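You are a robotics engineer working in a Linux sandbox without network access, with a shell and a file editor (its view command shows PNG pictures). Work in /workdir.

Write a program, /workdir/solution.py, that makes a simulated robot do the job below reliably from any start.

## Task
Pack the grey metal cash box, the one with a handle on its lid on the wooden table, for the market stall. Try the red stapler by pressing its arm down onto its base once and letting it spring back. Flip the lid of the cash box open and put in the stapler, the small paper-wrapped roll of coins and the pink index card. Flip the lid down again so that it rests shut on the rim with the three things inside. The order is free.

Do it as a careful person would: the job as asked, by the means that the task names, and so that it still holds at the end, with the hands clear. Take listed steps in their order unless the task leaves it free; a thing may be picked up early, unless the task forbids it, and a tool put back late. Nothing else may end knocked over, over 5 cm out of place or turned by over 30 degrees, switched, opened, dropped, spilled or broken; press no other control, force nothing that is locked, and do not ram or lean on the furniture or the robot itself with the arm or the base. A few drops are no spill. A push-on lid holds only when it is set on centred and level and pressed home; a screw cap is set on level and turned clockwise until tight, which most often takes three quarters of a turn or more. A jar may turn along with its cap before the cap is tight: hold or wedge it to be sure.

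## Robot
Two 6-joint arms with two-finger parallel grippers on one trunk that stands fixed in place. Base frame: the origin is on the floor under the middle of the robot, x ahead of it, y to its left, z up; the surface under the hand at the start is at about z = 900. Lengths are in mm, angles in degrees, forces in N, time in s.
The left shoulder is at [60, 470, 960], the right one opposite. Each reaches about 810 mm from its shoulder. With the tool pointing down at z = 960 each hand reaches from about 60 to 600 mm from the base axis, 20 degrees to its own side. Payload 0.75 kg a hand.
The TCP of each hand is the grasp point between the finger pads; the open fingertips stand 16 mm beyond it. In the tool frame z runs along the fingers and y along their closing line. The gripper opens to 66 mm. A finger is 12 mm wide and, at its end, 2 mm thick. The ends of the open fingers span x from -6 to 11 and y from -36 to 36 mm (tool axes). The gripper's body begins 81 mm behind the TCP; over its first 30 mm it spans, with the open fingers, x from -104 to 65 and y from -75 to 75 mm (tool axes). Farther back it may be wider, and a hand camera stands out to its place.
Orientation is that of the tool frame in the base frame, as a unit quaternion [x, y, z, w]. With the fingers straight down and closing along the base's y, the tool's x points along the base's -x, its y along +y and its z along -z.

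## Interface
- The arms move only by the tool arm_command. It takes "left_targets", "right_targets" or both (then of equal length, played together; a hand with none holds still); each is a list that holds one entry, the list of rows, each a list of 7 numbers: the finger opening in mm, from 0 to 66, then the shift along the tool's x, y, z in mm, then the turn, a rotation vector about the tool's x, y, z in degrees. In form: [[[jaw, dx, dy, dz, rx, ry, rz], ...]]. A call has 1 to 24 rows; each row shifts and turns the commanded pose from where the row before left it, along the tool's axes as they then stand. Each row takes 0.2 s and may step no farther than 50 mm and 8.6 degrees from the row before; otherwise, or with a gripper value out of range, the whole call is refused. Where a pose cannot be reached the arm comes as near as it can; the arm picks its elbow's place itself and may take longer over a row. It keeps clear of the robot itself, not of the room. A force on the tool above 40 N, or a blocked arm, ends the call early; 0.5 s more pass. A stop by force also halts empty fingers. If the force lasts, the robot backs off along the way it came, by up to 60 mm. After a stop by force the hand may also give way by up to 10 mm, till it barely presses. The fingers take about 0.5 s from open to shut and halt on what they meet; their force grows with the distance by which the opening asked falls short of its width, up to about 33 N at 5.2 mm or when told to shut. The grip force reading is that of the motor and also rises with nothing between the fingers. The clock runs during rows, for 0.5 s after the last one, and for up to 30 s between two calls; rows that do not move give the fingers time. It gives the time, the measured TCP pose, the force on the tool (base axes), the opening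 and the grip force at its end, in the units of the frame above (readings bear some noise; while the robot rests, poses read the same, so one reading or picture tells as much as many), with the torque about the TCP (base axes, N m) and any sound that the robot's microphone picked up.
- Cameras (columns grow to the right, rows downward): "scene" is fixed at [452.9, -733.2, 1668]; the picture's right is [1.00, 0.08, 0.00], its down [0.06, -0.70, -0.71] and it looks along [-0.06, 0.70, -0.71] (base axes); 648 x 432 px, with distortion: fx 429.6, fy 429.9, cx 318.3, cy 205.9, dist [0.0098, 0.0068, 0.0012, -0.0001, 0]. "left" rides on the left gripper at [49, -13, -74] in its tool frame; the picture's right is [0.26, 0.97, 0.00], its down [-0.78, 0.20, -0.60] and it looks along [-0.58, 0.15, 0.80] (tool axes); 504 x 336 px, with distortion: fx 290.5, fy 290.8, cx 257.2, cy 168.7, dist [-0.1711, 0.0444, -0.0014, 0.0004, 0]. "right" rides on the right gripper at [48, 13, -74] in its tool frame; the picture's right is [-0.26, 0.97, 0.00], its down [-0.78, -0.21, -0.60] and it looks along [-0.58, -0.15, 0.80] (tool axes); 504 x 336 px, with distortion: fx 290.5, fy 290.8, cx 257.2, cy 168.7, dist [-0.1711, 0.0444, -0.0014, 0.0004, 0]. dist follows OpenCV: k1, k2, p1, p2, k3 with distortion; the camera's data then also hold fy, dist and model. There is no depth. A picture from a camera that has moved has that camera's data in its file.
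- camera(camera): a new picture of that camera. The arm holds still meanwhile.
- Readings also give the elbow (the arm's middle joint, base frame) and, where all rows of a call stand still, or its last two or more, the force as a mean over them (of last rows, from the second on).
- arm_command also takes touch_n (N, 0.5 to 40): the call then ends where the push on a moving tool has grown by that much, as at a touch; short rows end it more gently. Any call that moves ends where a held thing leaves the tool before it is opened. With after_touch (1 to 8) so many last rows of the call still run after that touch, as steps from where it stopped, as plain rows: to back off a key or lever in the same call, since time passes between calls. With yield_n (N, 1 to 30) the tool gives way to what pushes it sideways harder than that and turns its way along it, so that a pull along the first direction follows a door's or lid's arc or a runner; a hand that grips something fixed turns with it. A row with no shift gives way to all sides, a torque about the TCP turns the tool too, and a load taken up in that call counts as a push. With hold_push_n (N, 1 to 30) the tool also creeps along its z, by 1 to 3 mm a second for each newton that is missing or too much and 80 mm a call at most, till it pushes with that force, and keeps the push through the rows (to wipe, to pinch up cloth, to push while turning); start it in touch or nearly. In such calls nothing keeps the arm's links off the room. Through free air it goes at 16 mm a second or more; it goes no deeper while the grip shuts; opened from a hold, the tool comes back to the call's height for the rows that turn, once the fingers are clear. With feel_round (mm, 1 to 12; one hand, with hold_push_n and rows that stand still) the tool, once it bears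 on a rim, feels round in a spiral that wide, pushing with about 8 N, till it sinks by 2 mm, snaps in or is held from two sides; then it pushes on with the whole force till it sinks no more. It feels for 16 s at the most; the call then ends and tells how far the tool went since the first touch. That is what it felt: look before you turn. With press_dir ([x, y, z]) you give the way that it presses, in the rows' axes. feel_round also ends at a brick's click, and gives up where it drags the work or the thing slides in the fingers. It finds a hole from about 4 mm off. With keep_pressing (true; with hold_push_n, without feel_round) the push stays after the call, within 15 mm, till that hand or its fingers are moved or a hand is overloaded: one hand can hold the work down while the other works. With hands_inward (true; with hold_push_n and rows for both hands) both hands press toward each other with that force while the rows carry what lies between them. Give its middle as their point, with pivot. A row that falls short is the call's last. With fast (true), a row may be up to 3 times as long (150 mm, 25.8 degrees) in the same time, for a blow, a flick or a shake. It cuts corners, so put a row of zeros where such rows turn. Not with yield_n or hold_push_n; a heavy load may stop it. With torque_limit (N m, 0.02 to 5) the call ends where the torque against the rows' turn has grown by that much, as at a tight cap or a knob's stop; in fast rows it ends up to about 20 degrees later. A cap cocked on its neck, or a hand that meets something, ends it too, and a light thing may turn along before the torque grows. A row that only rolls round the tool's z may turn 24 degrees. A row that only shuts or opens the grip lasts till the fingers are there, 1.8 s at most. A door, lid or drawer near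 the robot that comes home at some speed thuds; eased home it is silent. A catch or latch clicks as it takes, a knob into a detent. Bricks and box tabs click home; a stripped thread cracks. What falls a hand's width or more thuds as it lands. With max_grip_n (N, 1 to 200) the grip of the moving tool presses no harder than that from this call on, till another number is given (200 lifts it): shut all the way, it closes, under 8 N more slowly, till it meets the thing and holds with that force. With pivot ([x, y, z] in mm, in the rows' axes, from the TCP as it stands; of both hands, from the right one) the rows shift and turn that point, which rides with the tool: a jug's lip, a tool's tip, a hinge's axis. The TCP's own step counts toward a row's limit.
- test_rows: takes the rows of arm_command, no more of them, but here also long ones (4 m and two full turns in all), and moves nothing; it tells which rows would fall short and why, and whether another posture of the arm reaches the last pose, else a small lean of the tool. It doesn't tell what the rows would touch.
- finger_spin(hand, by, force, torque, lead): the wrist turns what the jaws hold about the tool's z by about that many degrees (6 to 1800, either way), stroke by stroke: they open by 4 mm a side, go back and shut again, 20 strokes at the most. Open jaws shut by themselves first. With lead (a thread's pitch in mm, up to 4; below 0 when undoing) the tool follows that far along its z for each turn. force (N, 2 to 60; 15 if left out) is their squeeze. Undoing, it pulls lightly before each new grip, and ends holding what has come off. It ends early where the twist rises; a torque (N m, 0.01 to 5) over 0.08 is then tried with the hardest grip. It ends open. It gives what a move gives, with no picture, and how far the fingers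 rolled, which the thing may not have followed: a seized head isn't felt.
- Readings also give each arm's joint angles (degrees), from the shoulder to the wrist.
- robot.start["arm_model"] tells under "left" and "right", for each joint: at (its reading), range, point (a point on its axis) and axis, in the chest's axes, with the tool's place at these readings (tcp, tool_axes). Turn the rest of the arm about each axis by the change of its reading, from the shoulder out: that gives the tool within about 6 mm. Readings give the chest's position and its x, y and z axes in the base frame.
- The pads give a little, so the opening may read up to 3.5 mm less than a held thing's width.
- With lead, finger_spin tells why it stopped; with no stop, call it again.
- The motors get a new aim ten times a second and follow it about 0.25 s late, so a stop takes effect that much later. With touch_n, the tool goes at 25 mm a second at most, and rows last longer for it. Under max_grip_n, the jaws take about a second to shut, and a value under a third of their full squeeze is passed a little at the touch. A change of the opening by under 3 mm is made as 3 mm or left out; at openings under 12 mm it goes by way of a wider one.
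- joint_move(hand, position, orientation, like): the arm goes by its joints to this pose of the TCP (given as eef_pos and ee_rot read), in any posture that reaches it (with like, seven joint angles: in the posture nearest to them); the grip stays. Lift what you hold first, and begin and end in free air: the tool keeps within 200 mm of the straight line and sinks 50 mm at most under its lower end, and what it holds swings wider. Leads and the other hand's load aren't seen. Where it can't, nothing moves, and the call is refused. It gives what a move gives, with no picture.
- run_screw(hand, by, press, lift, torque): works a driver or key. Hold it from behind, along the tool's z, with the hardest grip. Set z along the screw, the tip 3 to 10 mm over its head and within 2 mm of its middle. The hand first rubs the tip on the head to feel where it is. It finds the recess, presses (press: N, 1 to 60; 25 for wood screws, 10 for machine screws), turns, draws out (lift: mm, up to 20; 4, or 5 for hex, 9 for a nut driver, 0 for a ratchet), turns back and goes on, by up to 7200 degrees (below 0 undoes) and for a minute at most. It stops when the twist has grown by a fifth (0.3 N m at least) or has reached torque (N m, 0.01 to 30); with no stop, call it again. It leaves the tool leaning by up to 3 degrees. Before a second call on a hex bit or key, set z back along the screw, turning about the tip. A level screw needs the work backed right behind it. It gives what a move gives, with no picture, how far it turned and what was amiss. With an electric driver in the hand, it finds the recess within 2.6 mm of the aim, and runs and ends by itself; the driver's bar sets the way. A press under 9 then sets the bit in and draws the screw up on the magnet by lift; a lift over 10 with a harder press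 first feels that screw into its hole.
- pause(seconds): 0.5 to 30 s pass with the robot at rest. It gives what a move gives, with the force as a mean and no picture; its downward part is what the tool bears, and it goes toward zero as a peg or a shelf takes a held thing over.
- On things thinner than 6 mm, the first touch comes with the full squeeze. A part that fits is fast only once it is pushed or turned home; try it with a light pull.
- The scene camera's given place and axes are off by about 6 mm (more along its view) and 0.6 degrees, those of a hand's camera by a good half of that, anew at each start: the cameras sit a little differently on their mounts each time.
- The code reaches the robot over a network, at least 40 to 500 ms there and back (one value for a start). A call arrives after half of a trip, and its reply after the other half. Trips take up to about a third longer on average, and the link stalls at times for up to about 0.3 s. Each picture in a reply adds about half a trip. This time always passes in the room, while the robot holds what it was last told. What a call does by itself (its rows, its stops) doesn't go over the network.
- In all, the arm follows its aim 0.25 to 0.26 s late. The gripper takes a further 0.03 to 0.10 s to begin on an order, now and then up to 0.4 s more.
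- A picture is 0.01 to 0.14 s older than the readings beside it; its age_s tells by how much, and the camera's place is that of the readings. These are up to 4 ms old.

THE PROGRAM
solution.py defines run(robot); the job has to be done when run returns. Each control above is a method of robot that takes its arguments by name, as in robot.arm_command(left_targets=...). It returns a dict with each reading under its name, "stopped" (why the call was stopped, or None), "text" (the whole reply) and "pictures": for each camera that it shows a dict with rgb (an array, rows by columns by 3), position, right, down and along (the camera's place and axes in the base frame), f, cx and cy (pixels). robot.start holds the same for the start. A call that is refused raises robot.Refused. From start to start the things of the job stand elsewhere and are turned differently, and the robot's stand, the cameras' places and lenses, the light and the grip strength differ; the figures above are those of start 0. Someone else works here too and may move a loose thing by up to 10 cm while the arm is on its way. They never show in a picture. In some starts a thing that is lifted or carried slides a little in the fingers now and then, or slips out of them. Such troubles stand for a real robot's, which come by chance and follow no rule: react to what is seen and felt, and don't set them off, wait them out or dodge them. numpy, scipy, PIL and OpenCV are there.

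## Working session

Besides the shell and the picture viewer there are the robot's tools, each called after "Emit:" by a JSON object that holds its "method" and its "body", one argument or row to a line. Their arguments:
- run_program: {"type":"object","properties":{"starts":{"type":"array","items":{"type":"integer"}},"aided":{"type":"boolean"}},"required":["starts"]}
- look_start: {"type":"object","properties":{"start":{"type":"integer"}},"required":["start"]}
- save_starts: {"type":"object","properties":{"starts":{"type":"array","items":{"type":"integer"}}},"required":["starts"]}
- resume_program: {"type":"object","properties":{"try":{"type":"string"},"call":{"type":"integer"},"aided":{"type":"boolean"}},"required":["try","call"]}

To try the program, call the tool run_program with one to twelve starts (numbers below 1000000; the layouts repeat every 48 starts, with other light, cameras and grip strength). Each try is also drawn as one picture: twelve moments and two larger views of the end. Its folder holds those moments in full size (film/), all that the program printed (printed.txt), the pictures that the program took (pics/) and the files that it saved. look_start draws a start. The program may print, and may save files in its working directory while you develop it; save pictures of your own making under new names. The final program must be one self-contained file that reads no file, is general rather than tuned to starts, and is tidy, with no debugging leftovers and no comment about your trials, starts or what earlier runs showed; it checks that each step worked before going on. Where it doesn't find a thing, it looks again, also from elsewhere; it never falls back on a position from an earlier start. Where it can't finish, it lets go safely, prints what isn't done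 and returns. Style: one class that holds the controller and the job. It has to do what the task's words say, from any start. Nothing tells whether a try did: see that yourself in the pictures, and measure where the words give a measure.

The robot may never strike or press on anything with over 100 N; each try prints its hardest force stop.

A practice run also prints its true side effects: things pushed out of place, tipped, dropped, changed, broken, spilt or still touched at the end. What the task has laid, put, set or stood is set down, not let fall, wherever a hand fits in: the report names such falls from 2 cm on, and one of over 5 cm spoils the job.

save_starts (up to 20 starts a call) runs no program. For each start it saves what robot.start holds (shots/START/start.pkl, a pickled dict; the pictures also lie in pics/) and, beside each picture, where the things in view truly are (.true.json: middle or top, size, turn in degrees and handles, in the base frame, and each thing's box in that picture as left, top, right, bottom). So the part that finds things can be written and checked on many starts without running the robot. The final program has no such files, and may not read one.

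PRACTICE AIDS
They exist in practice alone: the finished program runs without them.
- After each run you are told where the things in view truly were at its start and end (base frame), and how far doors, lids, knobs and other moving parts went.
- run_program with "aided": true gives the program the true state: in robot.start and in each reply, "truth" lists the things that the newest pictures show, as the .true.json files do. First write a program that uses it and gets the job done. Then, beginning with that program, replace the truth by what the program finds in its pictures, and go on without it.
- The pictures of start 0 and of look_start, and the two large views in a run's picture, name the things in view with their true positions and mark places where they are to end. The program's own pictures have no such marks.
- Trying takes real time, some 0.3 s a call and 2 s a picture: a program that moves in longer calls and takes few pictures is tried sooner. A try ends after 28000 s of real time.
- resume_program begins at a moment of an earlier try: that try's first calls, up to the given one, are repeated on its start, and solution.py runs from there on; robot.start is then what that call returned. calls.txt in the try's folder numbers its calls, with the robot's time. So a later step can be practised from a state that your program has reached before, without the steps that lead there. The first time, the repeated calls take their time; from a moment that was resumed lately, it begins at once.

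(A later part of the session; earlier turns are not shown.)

```bash
cd /workdir; cat parts/j_card.py parts/k_lid.py parts/l_job.py
```

```text
    # ------------------------------------------------------------------- card
    # The card is slid part way over the table's edge, pinched there by its faces, and laid
    # into the box with its far edge first.

    def drag_poses(self, inside, y, *leaning):
        """Poses of the tool and of the card, from over where it lies to a place some way inside the table's edge."""
        x, start, yaw = self.place_of(CARD)
        y, *leaning = columns(y, *leaning)
        shares, heights = np.r_[0, np.linspace(0, 1, 6), 1], np.r_[50, np.ones(6), 50]
        x, y = x + shares * (self.edge + inside - x), start + shares * (y - start)
        return lying(x + 12, y, 0, heights) @ aimed(*leaning) @ tips(), lying(x, y, yaw)

    def pinch_poses(self, card, out, aside, azimuth, dip, flip):
        """Tool poses on the way to the card and away with it, and the tool's pose in the held card's frame."""
        point = shift(self.edge - out, card[..., Y, 3] + aside, TABLE + 0.5)
        pinch = shift(z=10) @ point @ sidelong(azimuth, dip, flip) @ tips()
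        poses = stacked(pinch @ shift(z=-BACK_OFF), pinch @ shift(z=-25), pinch, shift(z=LIFT + 20) @ pinch)
        return poses, inverse(card) @ point @ sidelong(azimuth, 0, flip) @ tips()

    def pinch_slacks(self, arm, card, values, blocks):
        poses, grasp = self.pinch_poses(card, *values)
        point = apply(grasp @ inverse(tips()), np.zeros((1, 3)))[..., 0, :]
        inset = np.minimum(63.5 - abs(point[..., X]), 38 - abs(point[..., Y]))
        fingers = self.hand_balls(GRIPS[CARD].taking)
        centres = apply(inverse(card) @ poses[..., 2, :, :], fingers[:, :3])
        room = (self.distances(centres, np.eye(4), (63.5, 38, 1)) - fingers[:, 3]).min(-1)
        lever = np.cross(grasp[..., :3, Z], point)[..., Z]
        slacks = self.slacks(arm, poses, GRIPS[CARD].taking, blocks) + [(inset - 8) / 7, room / 6]
        return slacks, (lever / 50) ** 2, grasp

    def laying_poses(self, grasp, x, y, yaw, dip):
        """Poses of the card, on its far edge in the box, and of the tool: over it, there and backed off."""
        azimuth = bearing(grasp[..., Y, Z], grasp[..., X, Z])
        far = 63.5 * abs(grasp[..., X, Z]) + 38 * abs(grasp[..., Y, Z])
        edge = turn(Z, azimuth) @ shift(far)
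        card = self.in_box(x, y, yaw) @ edge @ turn(Y, dip) @ inverse(edge)
        tool = card @ grasp
        return card, stacked(shift(z=LIFT) @ tool, tool, tool @ shift(z=-BACK_OFF))

    def laying_slacks(self, arm, grasp, values, blocks):
        card, poses = self.laying_poses(grasp, *values)
        slacks = self.slacks(arm, poses, GRIPS[CARD].leaving, blocks)
        slacks.append(self.thing_slack(CARD, stacked(self.in_box(*values[:3]), card, shift(z=LIFT) @ card), blocks) + 0.25)
        height = card[..., Z, 3] - TABLE - BOX_FLOOR
        return slacks + [(45 - height) / 15]

    def plan_pinch(self, without):
        """Plans to pinch the card where it lies and to lay it into the box."""
        blocks = self.blocks(LID_OPEN, [CARD, *without])

        def recipe(arm, *values):
            slacks, dislike, grasp = self.pinch_slacks(arm, self.pose_of(CARD), values[:5], blocks)
            return slacks + self.laying_slacks(arm, grasp, values[5:], blocks), dislike

        return self.plans(recipe, PINCH + LAYING)

    def plan_drag(self, without):
        """Plans to slide the card to a place from which one of the arms can pack it."""
        blocks, (_, start, yaw) = self.blocks(LID_OPEN, [CARD, *without]), self.place_of(CARD)

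        def way_slack(y):
            return self.thing_slack(CARD, self.drag_poses(CARD_INSIDE, y, 0, 0, 0)[1][..., 2:, :, :], blocks)

        def onward(arm, y, *values):
            card = lying(self.edge + CARD_INSIDE, y, yaw)
            slacks, dislike, grasp = self.pinch_slacks(arm, card, values[:5], blocks)
            slacks += self.laying_slacks(arm, grasp, values[5:], blocks) + [way_slack(y)]
            return slacks, dislike + abs(y - start) / 300

        def recipe(arm, azimuth, tilt, roll):
            poses = self.drag_poses(CARD_INSIDE, pinch.values[0], azimuth, tilt, roll)[0]
            return self.slacks(arm, poses, 0, blocks, touch={"table": 30}), (tilt / 25) ** 2

        pinches = self.plans(onward, [(start - 330, min(start + 60, self.left_end - 70))] + PINCH + LAYING)
        pinch = min(pinches, key=lambda plan: plan.cost, default=None)
        plans = self.plans(recipe, [(-180, 180), (0, 30), (-200, 200)]) if pinch else []
        for plan in plans:
            plan.values, plan.cost = np.r_[pinch.values[0], plan.values], plan.cost + pinch.cost
            plan.swept += pinch.swept
        return plans

    def drag_card(self, plan, inside):
        """Slide the card with the fingertips, then see how it lies to the table's edge."""
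        arm = plan.arm
        poses = self.prepare(arm, CARD, lambda: self.drag_poses(inside, *plan.values)[0])
        self.set_jaw(arm, 0)
        self.glide(arm, shift(z=12) @ poses[1])
        self.settle(arm)
        if not self.sink(arm, 33, 6):
            raise Setback("the fingers did not meet the card")
        start, card = self.tool(arm), self.pose_of(CARD)
        pressing = shift(z=(self.tool_at(arm, arm.goal) - poses[1])[Z, 3])
        try:
            self.glide(arm, pressing @ poses[-2], 8, False)
        finally:
            self.believe(CARD, place_in(shift(*(self.tool(arm) - start)[:2, 3]) @ card), 12)
        self.glide(arm, shift(z=50) @ self.tool(arm), free=False)
        view = self.find(arm, CARD)
        xs, ys = np.round(self.edge) + np.arange(-10, 11.0), np.arange(self.place_of(CARD)[Y] - 200, self.left_end, 2.0)
        self.attempt(partial(self.measure_edge, [view], xs, ys))

    def pack_card(self):
        if self.place_of(CARD)[X] > self.edge + CARD_INSIDE + 8 or not self.plan_pinch(self.loose()):
            plan = self.clear_way(self.plan_drag, "the card cannot be slid to a good place")
            self.drag_card(plan, CARD_INSIDE + 22)
            self.drag_card(plan, CARD_INSIDE)
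        plan = self.clear_way(self.plan_pinch, "the card cannot be taken from where it lies")
        arm, (_, grasp) = plan.arm, self.pinch_poses(self.pose_of(CARD), *plan.values[:5])
        arm.grip = inverse(grasp)
        self.take(arm, CARD, lambda: self.pinch_poses(self.pose_of(CARD), *plan.values[:5])[0])
        self.put(arm, self.laying_poses(grasp, *plan.values[5:])[1][1])


    # ------------------------------------------------------------ box and lid
    # The lid's catch may hold more than the box weighs, so the lid is flicked up by its lip,
    # against the box's inertia. A box whose lip is out of reach is turned for the time being.

    def clear_of_tray(self, x, y, yaw):
        """The pose of the box at a place, moved aside as far as turning it there takes."""
        extent = 125 * abs(np.sin(np.radians(yaw))) + 84 * abs(np.cos(np.radians(yaw)))
        return lying(x, np.minimum(y, self.tray_side - extent - CIRCLE - 3), yaw)

    def turning_poses(self, goal, shares):
        """Poses of the box as it turns toward a place. It does so at the end of its way that is nearer."""
        start = self.place_of(BOX)
        x, y, _ = start if start[X] < goal[X] else goal
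        spin = wrapped(goal[2] - start[2])
        return self.clear_of_tray(x, y, start[2] + shares * spin) if abs(spin) > 4 else lying(x, y, start[2] + 0 * shares)

    @staticmethod
    def handle_poses(boxes, backs, along, pitch, roll, flip):
        """Tool poses at the handle, for poses of the box and distances of the fingertips from the lid."""
        along, pitch, roll, flip = columns(along, pitch, roll, flip)
        height = LID_TOP + 5 * abs(np.sin(np.radians(pitch)))
        return boxes @ shift(along, 0, height) @ downward(pitch, roll, flip) @ tips(np.array(backs))

    def plan_slide(self, goal, without):
        turning = self.turning_poses(goal, np.linspace(0, 1, 5))
        boxes = np.array([self.pose_of(BOX)] * 2 + list(turning) + [lying(*goal)] * 2)
        blocks = self.blocks(0, [BOX, *without])
        things = [block for block in blocks if block[0] in (STAPLER, COINS, STAMP)]

        def recipe(arm, along, pitch, roll, flip):
            poses = self.handle_poses(boxes, [30] + [0] * 7 + [30], along, pitch, roll, flip)
            room = self.thing_slack(BOX, turning, things, CIRCLE - 4)
            slacks = self.slacks(arm, poses, 26, blocks) + [np.full(len(along), room)]
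            return slacks, (along / 30) ** 2 + (pitch / 80) ** 2 + (roll / 14) ** 2

        return self.plans(recipe, [(-18, 18), (-62, 62), (-20, 20), (0, 1)])

    def slide_box(self, goal):
        """Bring the shut box to a place by its handle. The pinch can turn it only while it slides, so it circles."""
        plan = self.clear_way(partial(self.plan_slide, goal), "the cash box cannot be turned")
        arm = plan.arm
        poses = self.prepare(arm, BOX, lambda: self.handle_poses(self.pose_of(BOX), [28, 0], *plan.values))
        self.set_jaw(arm, 26)
        self.glide(arm, shift(z=12) @ poses[1])
        self.settle(arm, 1.0)
        self.sink(arm, 21, 3)
        self.grip(arm, "handle", (5, 12))
        grasp = inverse(self.pose_of(BOX)) @ self.tool(arm)
        spin = wrapped(goal[2] - self.place_of(BOX)[2])
        count = int(abs(spin) / 1.4) + 1
        rows = np.arange(count + 9)
        radius = CIRCLE * np.clip(np.minimum(rows, rows[-1] - rows) / 3, 0, 1)
        angle = np.radians(60 * rows) * np.sign(spin)
        circles = shift(radius * np.cos(angle), radius * np.sin(angle), 3)
        way = circles @ self.turning_poses(goal, np.minimum(rows / count, 1)) @ grasp
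        end = shift(z=3) @ lying(goal[X], goal[Y], goal[2] if abs(spin) > 4 else goal[2] - spin) @ grasp
        try:
            if abs(spin) > 4:
                self.glide(arm, way[0], 10, False)
                self.drive(arm, self.joints_for(arm, way), False)
            self.glide(arm, end, 10, False)
            self.glide(arm, shift(*(end - self.tool(arm))[:2, 3]) @ end, free=False)
        finally:
            self.believe(BOX, place_in(self.tool(arm) @ inverse(grasp)), 12)
        self.set_jaw(arm, 26)
        self.back_off(arm)
        self.find(arm, BOX)

    @staticmethod
    def rim_poses(box, marks, along, azimuth, dip, high_azimuth, high_dip, flip):
        """Tool poses with the lower fingertip at marks: a lid angle, a radius and a height over the lid's rim."""
        along, azimuth, dip, high_azimuth, high_dip, flip = columns(along, azimuth, dip, high_azimuth, high_dip, flip)
        angle, radius, height = np.transpose(marks)
        share = np.clip((angle - 10) / 60, 0, 1)
        point = hinged(angle) @ shift(along, HINGE_Y + radius, HINGE_Z + height) @ turn(X, -angle)
        leaning = sidelong(azimuth + share * (high_azimuth - azimuth) - 90, dip + share * (high_dip - dip), flip)
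        return box @ point @ leaning @ tips(0, (2 * np.round(flip) - 1) * OPEN / 2)

    def lid_slacks(self, arm, box, poses, angles, without):
        """Slacks of tool poses at the box, with its lid at as many angles. The fingers may touch both."""
        slacks = self.slacks(arm, poses, OPEN, self.blocks(0, [BOX, *without]), touch={"table": 40, "tray": 12})
        balls = self.hand_balls(OPEN)
        balls = balls[TIP - balls[:, Z] > 60]
        for part, middle, half in ((box, 27, (125, 84, 27)), (box @ hinged(angles), 67, (125, 87, 15))):
            room = self.distances(apply(inverse(part) @ poses, balls[:, :3]), shift(z=middle), half) - balls[:, 3]
            slacks.append((room.min((-2, -1)) - 3) / 10)
        return slacks

    def flick_poses(self, box, marks, azimuth, *values):
        poses = self.rim_poses(box, marks, np.where(azimuth < 0, 21, -21), azimuth, *values)
        return np.concatenate([poses, poses[..., -1:, :, :] @ shift(z=-BACK_OFF)], -3)

    def flick_recipe(self, box, without, arm, azimuth, dip, high_azimuth, *values):
        angles = np.r_[np.array(FLICK_MARKS)[:, 0].clip(0, 90), LID_OPEN]
        poses = self.flick_poses(box, FLICK_MARKS, azimuth, dip, high_azimuth, *values)
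        dislike = (azimuth / 35) ** 2 + ((dip - 15) / 20) ** 2 + (high_azimuth / 90) ** 2
        return self.lid_slacks(arm, box, poses, angles, without), dislike

    def plan_flick(self, without):
        return self.plans(partial(self.flick_recipe, self.pose_of(BOX), without), FLICK)

    def plan_stand(self, leeway):
        """Plans for a place of the box, within some leeway, where an arm can both open and shut it."""
        place, loose = self.place_of(BOX), self.loose()
        blocks = [block for block in self.blocks(0) if block[0] in (STAMP, PRESS)]

        def recipe(arm, x, y, yaw, *values):
            box = (self.clear_of_tray if leeway else lying)(x, y, yaw)[:, None]
            opening, dislike = self.flick_recipe(box, loose, arm, *values[:5])
            shutting, more = self.pull_recipe(box, loose, arm, *values[5:])
            inside = apply(box[:, 0], self.things[BOX].parts[0])[..., X].min(-1) - self.edge
            turning = self.clear_of_tray(x[:, None], y[:, None], np.linspace(place[2], yaw, 4).T)
            room = [self.thing_slack(BOX, turning, blocks, CIRCLE), inside / AMPLE] if leeway else []
            change = np.square((np.c_[x, y, yaw] - place) / [110, 90, 70]).sum(1)
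            return opening + shutting + room, dislike + more + change

        bounds = place[:, None] + leeway * np.array([(-150, 30), (-80, 60), (-85, 85)])
        return self.plans(recipe, bounds.tolist() + FLICK + PULL)

    def make_room(self):
        """Move what would be in the way or out of reach later, and the box if its lid cannot well be worked."""
        stand, swept, cost = self.place_of(BOX), [], self.least_cost(self.plan_stand(0))
        plans = self.plan_stand(1) if cost > 2.8 else []
        if moving := self.least_cost(plans) < cost - 2:
            stand = place_in(self.clear_of_tray(*self.best(plans).values[:3]))
            swept += self.easiest(partial(self.plan_slide, stand), "the cash box cannot be turned").swept
        with self.supposing(stand):
            swept += self.easiest(self.plan_flick, "the lid is out of reach").swept
            unfit = [name for name in self.loose() if name in self.in_the_way(swept) or not self.plan_packing(name)]
        for name in unfit:
            self.set_aside(name, swept, stand)
        if moving:
            self.slide_box(stand)

    def gap_darkness(self, arm):
        """How dark it is just under the lower fingertip: very much so where that carries the raised lid."""
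        ends = apply(self.tool(arm), np.array([(2.8, side * OPEN / 2, TIP) for side in (1, -1)]))
        frame = shift(*ends[ends[:, Z].argmin()]) @ turn(Z, self.place_of(BOX)[2])
        heights = np.arange(-60.0, 26, 5)
        points = apply(frame, np.stack(np.broadcast_arrays(np.arange(-70.0, 71, 4), 12, heights[:, None]), -1))
        light = np.ma.median(self.values_at(self.picture(arm.name), points, "light"), 1).filled(-0.3)
        band = ((light[1:] + light[:-1]) / 2)[abs(heights[1:] + 7.5) < 13].min()
        return (np.median(light[heights < -35]) + light[heights >= 0].max()) / 4 - band

    def seam_shows(self, view):
        """Whether the line under the shut lid runs where it should, as far as a picture takes it in."""
        _, colour, _, pixels, normals = self.seam_samples(view, inverse(self.camera_pose(view)) @ self.pose_of(BOX))
        return len(pixels) < 4 or self.find_edges(view, BOX, colour, pixels, normals, np.full(len(pixels), 14.0))[1].mean() > 0.3

    def flick(self, arm, rest, strength):
        """One quick stroke up and back to a resting pose. Its first row takes up the shoulder's friction."""
        axes = self.pose_of(BOX)[:3, :3]
        offset = axes.T @ (rest - self.tool_at(arm, arm.goal))[:3, 3]
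        marks = [(0, 0, 15), (0, -4, 15 + strength), offset, offset]
        self.send(arm, [shift(*axes @ mark) @ arm.command for mark in marks], fast=True)
        arm.goal = self.true_joints(arm)
        if np.linalg.norm((arm.command - arm.measured)[:3, 3]) > 45:
            self.anchor(arm)
        self.believe(BOX, place_in(self.pose_of(BOX) @ shift(y=-6)), 4)

    def open_lid(self):
        self.make_room()
        plan = self.clear_way(self.plan_flick, "the lid is out of reach")
        arm = plan.arm

        def poses(marks=FLICK_MARKS):
            return self.flick_poses(self.pose_of(BOX), marks, *plan.values)

        self.prepare(arm, BOX, poses)
        self.glide(arm, poses()[1])
        self.settle(arm)
        self.glide(arm, poses()[2], 4, False)
        if not self.seam_shows(self.picture(arm.name)):
            raise Setback("the lid's lip is not where it was")
        self.heard = ""
        self.flick(arm, poses()[4], self.flick_strength)
        darkness = self.gap_darkness(arm)
        if darkness < self.dark_enough:
            self.flick_strength, self.heard = 120 if "click" in self.heard else 149, ""
            self.glide(arm, poses(GIVING_UP_MARKS)[:-1], 8, False)
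            if "click" in self.heard:
                self.dark_enough = darkness - 0.12
            raise Setback("the lid did not come up")
        self.lid = LID_OPEN
        self.glide(arm, poses()[5:-1], 14, False)
        self.glide(arm, poses()[-1], free=False)
        self.inspect(arm)
        if not self.lid:
            raise Setback("the lid did not stay open")

    def pull_poses(self, box, along, azimuth, dip, top_azimuth, top_dip, flip):
        """Tool poses that pinch the open lid's front wall, pull it over and lower it on the lower finger."""
        angles = PULL_ANGLES
        wide, azimuths, dips, flips = columns(along, top_azimuth, top_dip, flip)
        point = hinged(angles) @ shift(wide, HINGE_Y + 168, HINGE_Z + 13) @ turn(X, 0.65 * (angles - LID_OPEN) - angles)
        pulls = box @ point @ sidelong(azimuths - 90, dips, flips) @ tips(np.array([BACK_OFF, 0, 0, 0]))
        lowering = self.rim_poses(box, LOWERING_MARKS, along, azimuth, dip, top_azimuth, 12, flip)
        return np.concatenate([pulls, lowering], -3)

    def pull_recipe(self, box, without, arm, along, azimuth, dip, top_azimuth, top_dip, flip):
        angles = np.r_[PULL_ANGLES, np.array(LOWERING_MARKS)[:, 0]]
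        poses = self.pull_poses(box, along, azimuth, dip, top_azimuth, top_dip, flip)
        dislike = np.square([azimuth / 70, top_azimuth / 60, (top_dip - 15) / 40, (abs(along) - 70) / 30]).sum(0)
        return self.lid_slacks(arm, box, poses, angles, without), dislike

    def shut_lid(self):
        plans = self.plans(partial(self.pull_recipe, self.pose_of(BOX), ()), PULL)
        plan = self.best(plans, "the open lid is out of reach")
        arm = plan.arm
        poses = self.prepare(arm, BOX, lambda: self.pull_poses(self.pose_of(BOX), *plan.values))
        self.set_jaw(arm, 44)
        self.glide(arm, poses[1] @ shift(z=-25))
        self.settle(arm)
        self.glide(arm, poses[1], 8)
        self.grip(arm, "lid", (2, 10))
        self.lid, self.heard = 0.0, ""
        self.glide(arm, poses[2:4], 12, False)
        arm.jaw = OPEN
        self.glide(arm, poses[4], 5, False)
        self.glide(arm, poses[5:-3], 14)
        self.glide(arm, poses[-3], 6)
        self.glide(arm, poses[-2], 4, False)
        self.glide(arm, poses[-1], free=False)
        self.latched = "click" in self.heard
        self.inspect(arm)
        if self.lid:
            raise Setback("the lid is still open")

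    def press_home(self):
        """Press the lid down where its catch was not heard to take."""
        def poses(x, *leaning):
            return self.pose_of(BOX) @ shift(*columns(x), 50, [LID_TOP + 30, LID_TOP]) @ aimed(*columns(*leaning)) @ tips()

        def recipe(arm, x, azimuth, tilt, roll):
            return self.slacks(arm, poses(x, azimuth, tilt, roll), 0, self.blocks(0), touch={"lid": 30}), (tilt / 45) ** 2

        plan = self.best(self.plans(recipe, [(-90, 90), (-180, 180), (0, 55), (-200, 200)]), "the lid is out of reach")
        over, on = self.prepare(plan.arm, BOX, partial(poses, *plan.values))
        self.set_jaw(plan.arm, 0)
        self.glide(plan.arm, shift(z=10) @ on)
        self.sink(plan.arm, 36, 14)
        self.latched = (self.tool(plan.arm) - on)[Z, 3] < 6
        self.glide(plan.arm, over, free=False)
        if not self.latched:
            raise Setback("the lid does not rest on the rim")

    def box_is_home(self):
        x, y, yaw = self.place_of(BOX) - self.box_home
        return np.hypot(x, y) < 18 and abs(wrapped(yaw)) < 10

    # -------------------------------------------------------------------- job

    def steps_left(self):
        """What is still to do, in order: a description and the method that does it."""
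        steps = [] if self.pressed else [("try the stapler", self.try_stapler)]
        if not self.lid and len(self.packed) < len(PACKED):
            steps.append(("open the lid", self.open_lid))
        steps += [(f"put the {name} in", partial(self.pack, name)) for name in PACKED if name not in self.packed]
        if self.lid:
            steps.append(("shut the lid", self.shut_lid))
        elif not self.latched:
            steps.append(("press the lid home", self.press_home))
        if not self.box_is_home():
            steps.append(("put the cash box back in its place", partial(self.slide_box, self.box_home)))
        return steps

    def pack(self, name):
        if not self.lid:
            raise Setback("the lid is shut")
        if not self.things[name].found:
            self.rediscover(name)
        if not self.lies_in_box(name):
            self.pack_card() if name == CARD else self.pack_thing(name)
        if not self.observe(self.inspect(), name):
            self.rediscover(name)
        if not self.lies_in_box(name):
            raise Setback(f"the {name} does not lie in the box")
        self.packed[name] = shift(z=BOX_FLOOR) @ inverse(self.pose_of(BOX)) @ self.pose_of(name)
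        self.things[name].found = False

    def lies_in_box(self, name):
        middle = (inverse(self.pose_of(BOX)) @ self.pose_of(name))[:2, 3]
        return (abs(middle) < [112, 71]).all()

    def recover(self):
        """Get the hands empty and clear after a setback, and see how the box stands."""
        for arm in self.arms.values():
            if arm.load and self.holds(arm):
                self.attempt(partial(self.put, arm, arm.taken))
            if arm.load:
                self.let_go(arm)
            if abs(arm.read - arm.home).max() > 8:
                self.set_jaw(arm, max(arm.jaw, min(arm.width + 16, OPEN)))
                self.back_off(arm)
        if self.things[BOX].found and self.edge:
            self.inspect()

    def attempt(self, action):
        """Tells what went wrong with an action, if anything."""
        try:
            action()
        except (Setback, self.robot.Refused) as setback:
            return str(setback)
        return None

    def park(self):
        for arm in self.arms.values():
            self.travel(arm, arm.home)

    def work(self):
        for arm in self.arms.values():
            self.anchor(arm)
        if all(self.attempt(self.survey) for _ in range(3)):
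            self.attempt(self.park)
            print("Nothing is done: the cash box or the table's edge was not found.")
            return
        tries = Counter()
        while steps := [step for step in self.steps_left() if tries[step[0]] < MOST_TRIES]:
            description, action = steps[0]
            tries[description] += 1
            if reason := self.attempt(action):
                print(f"Could not yet {description}: {reason}.")
                self.attempt(self.recover)
        if self.attempt(self.park):
            self.attempt(self.recover)
        for description, _ in self.steps_left():
            print(f"Not done: {description}.")


def run(robot):
    CashBoxPacker(robot).work()
```

```bash
cd /workdir; cat tools/devlog.py exp/full.py tools/build.py tools/sub.py tools/tr.sh tools/replay.py; ls tools runs | head -120; df -h . | tail -1
```

```text
import pickle, faulthandler, traceback, time
np.set_printoptions(precision=1, suppress=True, linewidth=200)
T0=time.time(); LIMIT=3
class Enough(Exception): pass
class Tap:
    def __init__(s, robot): s.robot=robot; s.start=robot.start; s.Refused=robot.Refused; s.log=[('start',{},robot.start)]; s.last=robot.start; s.truth={t['name']:t for t in robot.start.get('truth',[])}
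    def __getattr__(s, name):
        def call(**k):
            r=getattr(s.robot,name)(**k); s.log.append((name,k,r))
            if name!='camera': s.last=r
            s.truth.update({t['name']:t for t in r.get('truth',[])})
            return r
        return call
def dev(robot, job, seconds=2400):
    faulthandler.dump_traceback_later(seconds, exit=True); tap=Tap(robot)
    try: job(tap)
    except Enough: print('enough setbacks')
    except Exception: print(traceback.format_exc()[-900:])
    finally: pickle.dump(tap.log,open('log.pkl','wb')); faulthandler.cancel_dump_traceback_later()
TN={BOX:'cash box',STAPLER:'stapler',COINS:'coin roll',CARD:'index card',STAMP:'rubber stamp'}
def trace(p, robot, names=('glide','sink','set_jaw','travel','flick')):
    """log every motion with the truth, to trace.txt"""
    out=open('trace.txt','w'); depth=[0]; p.out=out
    def say(*a): print(len(robot.log)-1,*a,file=out,flush=True)
    def tr(n):
        t=robot.truth.get(TN.get(n)); return None if t is None else np.array([*t['centre'],t['yaw'],t.get('tilt',0)])
    last={}
    def wrap(name):
        f=getattr(p,name)
        def g(arm,*a,**k):
            depth[0]+=1
            try: return f(arm,*a,**k)
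            finally:
                depth[0]-=1; r=robot.last; T=robot.truth; s=''
                now={n[:4]:tr(n).astype(int).tolist() for n in TN if tr(n) is not None}
                now.update(lid=T.get('cash box lid',{}).get('now'),arm=T.get('stapler arm',{}).get('now'))
                for n,v in now.items():
                    if last.get(n)!=v: s+=' %s%s'%(n,str(v).replace(', ',','))
                last.update(now)
                if depth[0]==0 or s or r.get('heard'): say(' '*depth[0]+name,arm.name[0],p.tool(arm)[:3,3].round().astype(int),'e',(p.tool(arm)-p.tool_at(arm,arm.goal))[:3,3].round().astype(int),'F',np.round(r[arm.name+'_ft_force']).astype(int),'el%d'%arm.read[2],'w',arm.width,s,r.get('heard',''),(r.get('stopped') or '')[:60])
        setattr(p,name,g)
    for n in names: wrap(n)
    ob=p.observe
    def observe(view,wanted=None):
        shown=ob(view,wanted); s=''
        for n in {wanted or BOX,BOX}:
            t=tr(n)
            if t is not None:
                e=p.place_of(n)-[t[0],t[1],t[3]+180]; e[2]=wrapped(e[2],p.things[n].period if n!=BOX else 360); s+=' %s%s'%(n[:4],e)
        say('  see',view.name[0],wanted,shown,s,'lid',p.lid); return shown
    p.observe=observe
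    def step(name):
        f=getattr(p,name)
        def g(*a,**k):
            say('>>',name,*[x if isinstance(x,str) else x.round() if isinstance(x,np.ndarray) and x.size<4 else '' for x in a],'t=%d cpu=%d real=%d'%(robot.last['time'],time.process_time(),time.time()-T0))
            if name in SAVED: save(p,robot)
            if name=='recover':
                depth.append(1)
                if len(depth)>LIMIT+1: raise Enough()
            try: return f(*a,**k)
            except Setback as e: say('<< SETBACK',name,e); raise
        setattr(p,name,g)
    for n in ('survey','try_stapler','pack','open_lid','slide_box','set_aside','drag_card','take','put','shut_lid','press_home','recover','rediscover','inspect','park'): step(n)
    def tell(name):
        f=getattr(p,name)
        def g(*a):
            r=f(*a); say('  ',name,r,'true lid',robot.truth.get('cash box lid',{}).get('now')); return r
        setattr(p,name,g)
    for n in ('gap_darkness','seam_shows','lid_shows_shut'): tell(n)
    me=p.measure_edge
    def measure_edge(*a):
        me(*a); t=tr(STAMP); c=tr(CARD)
        if t is not None and c is not None: say('  edge %.1f, card inside %.1f true %.1f'%(p.edge,p.place_of(CARD)[0]-p.edge,c[0]-t[0]+60))
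    p.measure_edge=measure_edge
SAVED=('try_stapler','open_lid','pack','shut_lid','slide_box')
def save(p, robot, name='state'):
    keep={k:v for k,v in vars(p).items() if k not in('robot','out') and not callable(v)}
    pickle.dump((keep,robot.truth),open('%s_%d.pkl'%(name,len(robot.log)-1),'wb'))
def restore(robot, path):
    p=CashBoxPacker.__new__(CashBoxPacker); keep,truth=pickle.load(open(path,'rb')); vars(p).update(keep); p.robot=robot
    robot.truth={**truth,**robot.truth}; p.note(robot.start); return p
def true_place(robot,n):
    t=robot.truth[TN[n]]; return np.array([*t['centre'][:2],t['yaw']+180])
def go_on(p):
    p.anchor=p.anchor; sv=p.survey; p.survey=lambda:None; p.work()
def run(robot):
    def job(robot):
        t=time.process_time(); p=CashBoxPacker(robot); trace(p,robot); p.work()
        print('calls',len(robot.log),'t',int(robot.last['time']),'cpu',int(time.process_time()-t))
    dev(robot,job,2400)
import sys,glob
main=''.join(open(f).read() for f in sorted(glob.glob('/workdir/parts/*.py')))
if len(sys.argv)>1: main+='\n'+open('/workdir/tools/devlog.py').read()+''.join(open(f).read() for f in sys.argv[1:])
open('/workdir/solution.py','w').write(main); compile(main,'s','exec'); print(main.count('\n'),'lines')
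def sub(f,*pairs):
    s=open('/workdir/parts/'+f).read()
    for a,b in zip(pairs[::2],pairs[1::2]):
        assert s.count(a)==1,(f,a,s.count(a)); s=s.replace(a,b)
    open('/workdir/parts/'+f,'w').write(s)
#!/bin/sh
# tr.sh run from to : compact trace between call numbers
awk -v a=$2 -v b=$3 '$1>=a && $1<=b' /workdir/runs/$1/trace.txt | grep -v -E "^[0-9]+ (set_jaw|travel) .*w [0-9.]+ +$" | sed -e 's/  */ /g' | cut -c1-${4:-170}
"""Replays a run's own program on its logged replies. moments(run) gives, per observe call, a snapshot before it."""
from rv import *
import copy,types
class Done(Exception): pass
class Replay:
    class Refused(Exception): pass
    def __init__(s,log): s.log=log; s.i=0; s.start=log[0][2]; s.truth={t['name']:t for t in s.start.get('truth',[])}
    def __getattr__(s,name):
        def call(**k):
            s.i+=1
            if s.i>=len(s.log) or s.log[s.i][0]!=name: raise Done(s.i)
            r=s.log[s.i][2]; s.truth.update({t['name']:t for t in r.get('truth',[])}); return r
        return call
def moments(run):
    f=f'/workdir/runs/{run}/moments.pkl'
    if os.path.exists(f): return pickle.load(open(f,'rb'))
    log=pickle.load(open(f'/workdir/runs/{run}/log.pkl','rb')); ns={}; exec(open(f'/workdir/runs/{run}/solution.py').read(),ns)
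    robot=Replay(log); p=ns['CashBoxPacker'](robot); ob=p.observe; out=[]
    def observe(view,wanted=None):
        out.append(snapshot(p,view,wanted,robot.i,log[robot.i][2]['pictures'][view.name],robot.truth)); return ob(view,wanted)
    p.observe=observe
    try: p.work()
    except Done as e: print(run,'replay ended at',e,'of',len(log))
    pickle.dump(out,open(f,'wb')); return out
def snapshot(p,view,wanted,call,picture,truth):
    keep={k:copy.deepcopy(v) for k,v in vars(p).items() if k in('state','covariance','slots','wood','packed','lid','edge','left_end','right_end','tray_side','box_home')}
    return dict(keep=keep,found={n:t.found for n,t in p.things.items()},arms={n:{k:copy.deepcopy(v) for k,v in vars(a).items() if k!='sight'} for n,a in p.arms.items()},name=view.name,wanted=wanted,call=call,picture=picture,truth=copy.deepcopy(truth))
def revive(m):
    p=CashBoxPacker(SimpleNamespace(start=START)); vars(p).update(copy.deepcopy(m['keep']))
    for n,f in m['found'].items(): p.things[n].found=f
    for n,a in m['arms'].items(): vars(p.arms[n]).update(a)
    return p,p.make_view(m['name'],m['picture'])
START=start(0)
def at(run,call,k=0): return [m for m in moments(run) if m['call']==call][k]
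if __name__=='__main__':
    for run in sys.argv[1:]: print(run,len(moments(run)))
runs:
005_start10
006_start10
006_start3
007_start40
007_start6
008_start3
009_start3
010_start3
011_start3
012_start3
013_start0
013_start12
013_start17
013_start18
013_start22
013_start25
013_start35
013_start36
013_start38
013_start39
013_start44
013_start7
014_start13
014_start22
014_start7
014_start8
015_start10
015_start13
015_start16
015_start22
015_start29
015_start34
015_start40
015_start8
016_start13
017_start8
018_start22
019_start16
020_start34
021_start10
022_start10
022_start11
022_start15
022_start24
022_start34
022_start43
023_start15
024_start15
025_start15
026_start16
027_start120
027_start168
027_start216
027_start264
027_start312
027_start360
027_start408
027_start456
027_start504
027_start72
028_start504
029_start19
029_start22
029_start25
029_start9
030_start22
031_start9
032_start9
033_start504
034_start504
035_start504
036_start11
036_start43
037_start11
037_start43
038_start11
038_start15
038_start43
038_start7

tools:
allchain.sh
an1.py
an2.py
an3.py
an4.py
an5.py
an6.py
an7.py
an8.py
b_box.py
b_box2.py
build.py
camlib.py
chain.py
col.py
crop.py
cwhy.py
devlog.py
efit.py
fake.py
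gfit.py
gfit2.py
mm.py
mont.py
plib.py
plot.py
replay.py
rv.py
short.sh
sub.py
summ.py
t_d.py
t_edge.py
t_edge2.py
t_finger.py
t_finger2.py
t_fl.py
t_fl2.py
/dev/vda        252G  2.7G   79G   4% /
```

```bash
cd /workdir; for r in 11 7 15; do echo == $r; n=$(grep ">> shut_lid" runs/038_start$r/trace.txt | head -1 | cut -d' ' -f1); sh tools/tr.sh 038_start$r $n $((n+45)); done; ls runs/038_start11 runs/038_start7 runs/038_start15
```

```text
== 11
231 see r cash box True cash[-4.1 2.7 -0.2] lid 105.0
231 lid_shows_shut False true lid 105.0
231 see r stapler True cash[-4.2 2.6 -0.2] stap[-5. 3.7 -0.2] lid 105.0
231 >> shut_lid t=418 cpu=47 real=1200
234 see r cash box True cash[-4.9 3.1 0.4] lid 105.0
238 see r None False cash[-4.9 3.1 0.4] lid 105.0
240 glide r [ 658 -224 1123] e [-1 0 0] F [-18 -10 -4] el74 w 44.4 
241 glide r [ 683 -222 1116] e [0 0 0] F [-19 -10 -2] el67 w 44.4 
242 set_jaw r [ 684 -222 1118] e [0 1 2] F [-19 -9 0] el67 w 4.9 lid104.9 
243 glide r [ 582 -225 1114] e [0 2 0] F [17 13 -3] el102 w 2.8 lid69.4 
244 glide r [ 579 -227 1134] e [ 1 0 -3] F [ 0 1 -11] el93 w 65.8 lid60.9 
245 glide r [ 486 -234 1018] e [ 2 -2 -2] F [2 0 5] el119 w 65.8 lid10.5 
246 glide r [ 480 -231 995] e [ 2 0 -1] F [8 3 5] el121 w 65.5 lid2.6 
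247 glide r [ 459 -234 991] e [ 2 -1 0] F [18 12 -4] el125 w 65.1 cash[550,-169,926,-91,0] stap[553,-207,922,50,0] coin[549,-121,919,6,0] inde[583,-156,905,84,0] lid0.7 
248 glide r [ 423 -235 1006] e [-2 -1 -4] F [11 11 -5] el129 w 65.5 cash[542,-174,926,-95,0] stap[542,-212,922,46,0] coin[544,-126,919,2,0] inde[575,-163,905,80,0] lid-0.
248 >> inspect t=457 cpu=49 real=1322
248 set_jaw r [ 423 -235 1006] e [-2 -1 -4] F [11 11 -5] el129 w 65.5 click 
250 see r cash box True cash[-7.8 4.5 0.3] lid 0.0
250 lid_shows_shut True true lid -0.0
250 >> park t=462 cpu=49 real=1334
== 7
177 see r cash box True cash[-3.1 -2.9 -0.2] lid 105.0
177 lid_shows_shut False true lid 105.0
177 see r stapler True cash[-2.8 -2.7 -0.2] stap[-2. -0.6 -1.1] lid 105.0
177 >> shut_lid t=344 cpu=35 real=980
180 see r cash box True cash[-4.8 -3.4 -0.4] lid 105.0
185 see r None False cash[-5.1 -3.3 -0.3] lid 105.0
187 glide r [ 539 5 1122] e [-1 3 2] F [-14 -13 -2] el67 w 43.9 
191 glide r [ 549 24 1116] e [-1 0 0] F [-14 -12 -2] el60 w 43.9 
192 set_jaw r [ 550 25 1115] e [ 0 0 -1] F [-12 -9 1] el60 w 7.0 cash[623,-104,926,-4,0] stap[573,-108,922,41,0] coin[649,-106,919,-122,0] lid104.9 
193 glide r [ 541 -74 1110] e [-1 2 -3] F [14 9 -4] el89 w 3.9 lid70.1 
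194 glide r [ 543 -79 1133] e [-1 2 -4] F [ -4 -2 -11] el76 w 66.0 cash[622,-105,926,-3,0] stap[572,-110,922,41,0] coin[648,-107,919,-121,0] inde[613,-95,905,-32,0] lid62
195 glide r [ 541 -174 1018] e [ 1 1 -2] F [-8 1 -1] el82 w 66.0 cash[622,-106,926,-3,0] stap[572,-112,922,42,0] coin[648,-108,919,-121,0] inde[613,-96,905,-32,0] lid10.6
196 glide r [ 539 -180 993] e [ 0 3 -3] F [4 7 1] el84 w 66.0 lid2.0 
197 glide r [ 536 -200 992] e [-1 3 0] F [20 10 -8] el85 w 65.8 cash[614,-121,926,1,0] stap[565,-129,922,46,0] coin[640,-120,919,-116,0] inde[604,-111,905,-28,0] lid1.4 
198 glide r [ 535 -238 1011] e [ 0 -3 2] F [16 4 -4] el87 w 66.0 cash[609,-128,926,4,0] stap[561,-139,922,49,0] coin[635,-126,919,-113,0] inde[599,-118,905,-25,0] lid-0.0
198 >> inspect t=391 cpu=37 real=1119
198 set_jaw r [ 535 -238 1011] e [ 0 -3 2] F [16 4 -4] el87 w 66.0 click 
200 see r cash box True cash[-4. -2.6 -0. ] lid 0.0
200 lid_shows_shut True true lid -0.0
200 >> park t=395 cpu=38 real=1131
== 15
255 see r cash box True cash[2.2 3.4 0. ] lid 105.0
255 lid_shows_shut False true lid 105.0
255 see r stapler True stap[3.7 3.7 1.7] cash[21.6 3.1 -1.6] lid 105.0
255 >> shut_lid t=472 cpu=47 real=1465
258 see r cash box True cash[25.9 3.5 -0.5] lid 105.0
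262 see r None False cash[25.9 3.5 -0.5] lid 105.0
264 glide r [ 648 -175 1122] e [0 0 1] F [-18 -11 -3] el71 w 44.0 
265 glide r [ 673 -173 1115] e [ 0 0 -1] F [-22 -12 -3] el64 w 44.2 cash[522,-245,932,-90,4] stap[524,-243,928,-113,4] coin[553,-309,922,-102,6] inde[549,-239,909,98,4] 
266 set_jaw r [ 674 -171 1110] e [ 2 1 -6] F [-13 -8 0] el64 w 6.7 cash[535,-237,926,-93,0] stap[537,-235,922,-116,0] coin[564,-303,918,-105,3] inde[564,-233,905,95,0] li
267 glide r [ 570 -167 1110] e [-1 5 -3] F [16 15 -5] el97 w 2.8 lid68.5 
268 glide r [ 568 -170 1134] e [ 1 1 -3] F [ -1 0 -11] el87 w 66.0 lid63.3 
269 glide r [ 473 -169 1019] e [ 1 1 -1] F [4 2 4] el109 w 66.0 lid11.4 
270 glide r [ 466 -169 994] e [ 0 0 -2] F [3 1 4] el112 w 66.0 lid2.6 
271 glide r [ 450 -174 991] e [ 4 -5 -1] F [16 12 -6] el114 w 65.6 cash[526,-236,926,-90,0] stap[527,-234,922,-113,0] coin[558,-300,918,-102,3] inde[554,-231,905,99,0] li
272 glide r [ 412 -172 1004] e [ 0 -3 -5] F [10 12 -8] el117 w 66.0 cash[502,-225,926,-80,0] stap[503,-223,922,-103,0] coin[544,-282,918,-92,3] inde[529,-214,905,109,0] l
272 >> inspect t=508 cpu=48 real=1591
273 travel r [ 439 -199 1045] e [0 0 0] F [3 4 5] el106 w 66.1 cash[520,-224,962,-90,18] stap[521,-222,958,-114,18] coin[552,-299,929,-103,20] inde[549,-213,943,99,18] li
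273 << SETBACK inspect stopped in row 15 (right hand): the arm was blocked (hand on something outside); the commanded pose is now the measured one
273 << SETBACK shut_lid stopped in row 15 (right hand): the arm was blocked (hand on something outside); the commanded pose is now the measured one
273 >> recover t=512 cpu=49 real=1608
runs/038_start11:
calls.txt
film.png
log.pkl
moments.pkl
printed.txt
solution.py
state_128.pkl
state_136.pkl
state_141.pkl
state_15.pkl
state_175.pkl
state_205.pkl
state_231.pkl
state_30.pkl
state_47.pkl
trace.txt

runs/038_start15:
calls.txt
film.png
log.pkl
moments.pkl
printed.txt
solution.py
state_103.pkl
state_16.pkl
state_187.pkl
state_220.pkl
state_255.pkl
state_41.pkl
state_51.pkl
state_68.pkl
state_84.pkl
trace.txt

runs/038_start7:
calls.txt
film.png
log.pkl
moments.pkl
printed.txt
solution.py
state_121.pkl
state_14.pkl
state_152.pkl
state_177.pkl
state_30.pkl
state_46.pkl
trace.txt
```

```bash
cd /workdir; sh tools/tr.sh 038_start43 60 220 150
```

```text
60 see l index card True cash[-3. 66.1 -0.1] inde[-5.2 -2.7 -0.2] lid 105.0
64 see l index card True cash[-3. 66.1 -0.1] inde[-4.7 -2.8 -0.1] lid 105.0
66 glide l [364 232 930] e [ 0 -1 1] F [ 3 -1 7] el102 w 0.0 
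72 sink l [365 232 917] e [ 0 -1 6] F [ 4 -2 22] el104 w 0.0 
73 glide l [338 216 917] e [4 0 6] F [13 -8 6] el107 w 0.0 inde[330,221,901,-40,0] 
74 glide l [337 217 964] e [-1 1 -3] F [ 0 0 -8] el101 w 0.0 inde[329,221,901,-40,0] 
77 see l index card True cash[-3. 66.1 -0.1] inde[-5.5 -2.3 0.3] lid 105.0
77 edge 283.2, card inside 40.4 true 39.0
77 >> drag_card t=153 cpu=21 real=405
79 see l index card True cash[-3. 66.1 -0.1] inde[-5.6 -2.4 0.3] lid 105.0
81 see l index card True cash[-3. 66.1 -0.1] inde[-5.2 -2.3 0.3] lid 105.0
83 glide l [339 219 929] e [1 1 0] F [ 1 -2 7] el105 w 0.0 
90 sink l [340 218 917] e [2 1 9] F [ 0 0 29] el106 w 0.0 
91 glide l [319 216 917] e [7 0 9] F [14 -8 8] el110 w 0.0 inde[310,219,901,-40,0] 
92 glide l [320 217 968] e [1 1 0] F [ 0 0 -9] el105 w 0.0 inde[308,219,901,-40,0] 
95 see l index card True cash[-3. 66.1 -0.1] inde[-5.4 -2.3 0. ] lid 105.0
95 edge 281.9, card inside 20.7 true 18.0
95 >> take index card t=179 cpu=23 real=472
99 see r index card True cash[-3.2 65.9 -0.1] inde[-7.6 -2.7 -0.1] lid 105.0
103 see r index card True cash[-3.5 65.6 -0.2] inde[-8.6 -1.5 -0.5] lid 105.0
105 glide r [246 182 920] e [ 1 -1 -2] F [ -4 -16 4] el75 w 55.9 
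107 glide r [260 201 915] e [-1 0 0] F [ -5 -19 5] el68 w 55.9 
108 set_jaw r [261 202 915] e [0 1 0] F [ -4 -11 6] el68 w 1.4 inde[311,221,907,-41,12] 
109 glide r [ 264 201 1006] e [3 0 1] F [ 1 4 -8] el63 w 1.4 inde[313,220,996,-41,15] 
109 >> put t=213 cpu=24 real=558
110 travel r [ 512 -121 1032] e [-3 1 3] F [ 8 10 -1] el70 w 1.4 inde[545,-144,1007,-98,41] 
111 see r None False cash[-3.5 65.6 -0.2] lid 105.0
112 glide r [ 518 -120 997] e [ 3 2 23] F [ 3 9 21] el76 w 6.1 cash[532,-208,926,-94,0] inde[558,-145,989,-99,8] 
116 glide r [ 519 -120 993] e [ 4 2 23] F [-3 1 32] el76 w 7.5 inde[559,-146,989,-99,5] 
116 sink r [ 519 -120 993] e [ 4 2 23] F [-3 1 32] el76 w 7.5 
116 << SETBACK put the index card has met something on its way down
116 << SETBACK pack the index card has met something on its way down
116 >> recover t=225 cpu=25 real=603
116 >> put t=225 cpu=25 real=603
117 travel r [262 200 948] e [ 0 -1 -36] F [ -3 -19 4] el66 w 1.2 stap[358,65,916,101,0] inde[317,207,941,-63,15] 
118 see r None False cash[-3.5 65.6 -0.2] lid 105.0
119 glide r [259 196 903] e [ -2 -6 -26] F [-2 -8 12] el69 w 2.6 inde[315,204,902,-63,2] 
123 glide r [260 203 908] e [ -1 1 -19] F [-2 -9 8] el67 w 1.5 inde[316,212,905,-61,4] 
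124 glide r [260 203 907] e [ -2 2 -17] F [-1 -3 6] el67 w 1.5 inde[316,213,904,-61,3] 
125 glide r [260 204 905] e [ -2 2 -16] F [ 0 -4 7] el67 w 1.7 inde[316,213,903,-61,2] 
127 glide r [260 204 904] e [ -2 3 -11] F [ 1 -1 8] el67 w 1.7 inde[316,214,902,-61,1] 
130 glide r [260 205 903] e [-2 3 -3] F [ -3 -16 15] el67 w 1.9 inde[316,214,902,-61,2] 
131 glide r [260 205 903] e [-1 4 0] F [-2 -6 14] el67 w 1.9 inde[316,215,902,-61,3] 
133 glide r [260 206 903] e [-2 4 6] F [-2 -9 16] el67 w 1.9 inde[316,215,903,-61,3] 
133 sink r [260 206 903] e [-2 4 6] F [-2 -9 16] el67 w 1.9 
134 set_jaw r [259 202 875] e [ -2 1 -22] F [0 4 3] el67 w 12.8 inde[381,243,32,-165,25] thud 
135 glide r [224 159 883] e [-1 -3 -7] F [ 3 20 -9] el83 w 12.8 inde[416,269,1,-149,0] 
137 glide r [199 127 889] e [ 1 -3 -6] F [ 2 17 -9] el93 w 28.7 
137 >> inspect t=262 cpu=27 real=720
140 see r cash box True cash[-3.7 63.4 -3.6] lid 105.0
140 lid_shows_shut False true lid -0.0
140 >> pack index card t=270 cpu=29 real=743
140 >> take index card t=270 cpu=32 real=747
142 see r index card False cash[-3.7 63.4 -3.6] inde[-115.5 -47.4 -70.5] lid 105.0
144 see r index card False cash[-3.5 63.2 -3.6] inde[-115.5 -47.4 -70.5] lid 105.0
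144 >> rediscover index card t=283 cpu=34 real=781
148 see l None False cash[-3.6 62.8 -3.8] lid 105.0
150 see l None False cash[-3.7 63. -3.8] lid 105.0
154 see r None False cash[-3.7 63. -3.8] lid 105.0
156 see r None False cash[-4.7 62.6 -3.8] lid 105.0
158 see r None False cash[-5.8 50. -3.2] lid 105.0
159 << SETBACK rediscover the index card is nowhere to be seen
159 << SETBACK take the index card is nowhere to be seen
159 << SETBACK pack the index card is nowhere to be seen
159 >> recover t=320 cpu=39 real=877
160 glide r [ 323 -315 1325] e [ 6 2 -5] F [ -8 3 -14] el74 w 65.8 
160 >> inspect t=323 cpu=39 real=883
162 see r cash box True cash[-6.8 42.6 -5.8] lid 105.0
162 lid_shows_shut False true lid -0.0
162 >> pack index card t=327 cpu=40 real=894
162 >> rediscover index card t=327 cpu=40 real=894
165 see l None False cash[-6.8 42.6 -5.8] lid 105.0
167 see l None False cash[-6.5 42.2 -5.8] lid 105.0
170 see r None False cash[-6.7 42.2 -5.9] lid 105.0
172 see r None False cash[-6.7 41.7 -6.3] lid 105.0
174 see r None False cash[-6.7 41.6 -6.4] lid 105.0
175 << SETBACK rediscover the index card is nowhere to be seen
175 << SETBACK pack the index card is nowhere to be seen
175 >> recover t=356 cpu=44 real=972
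```

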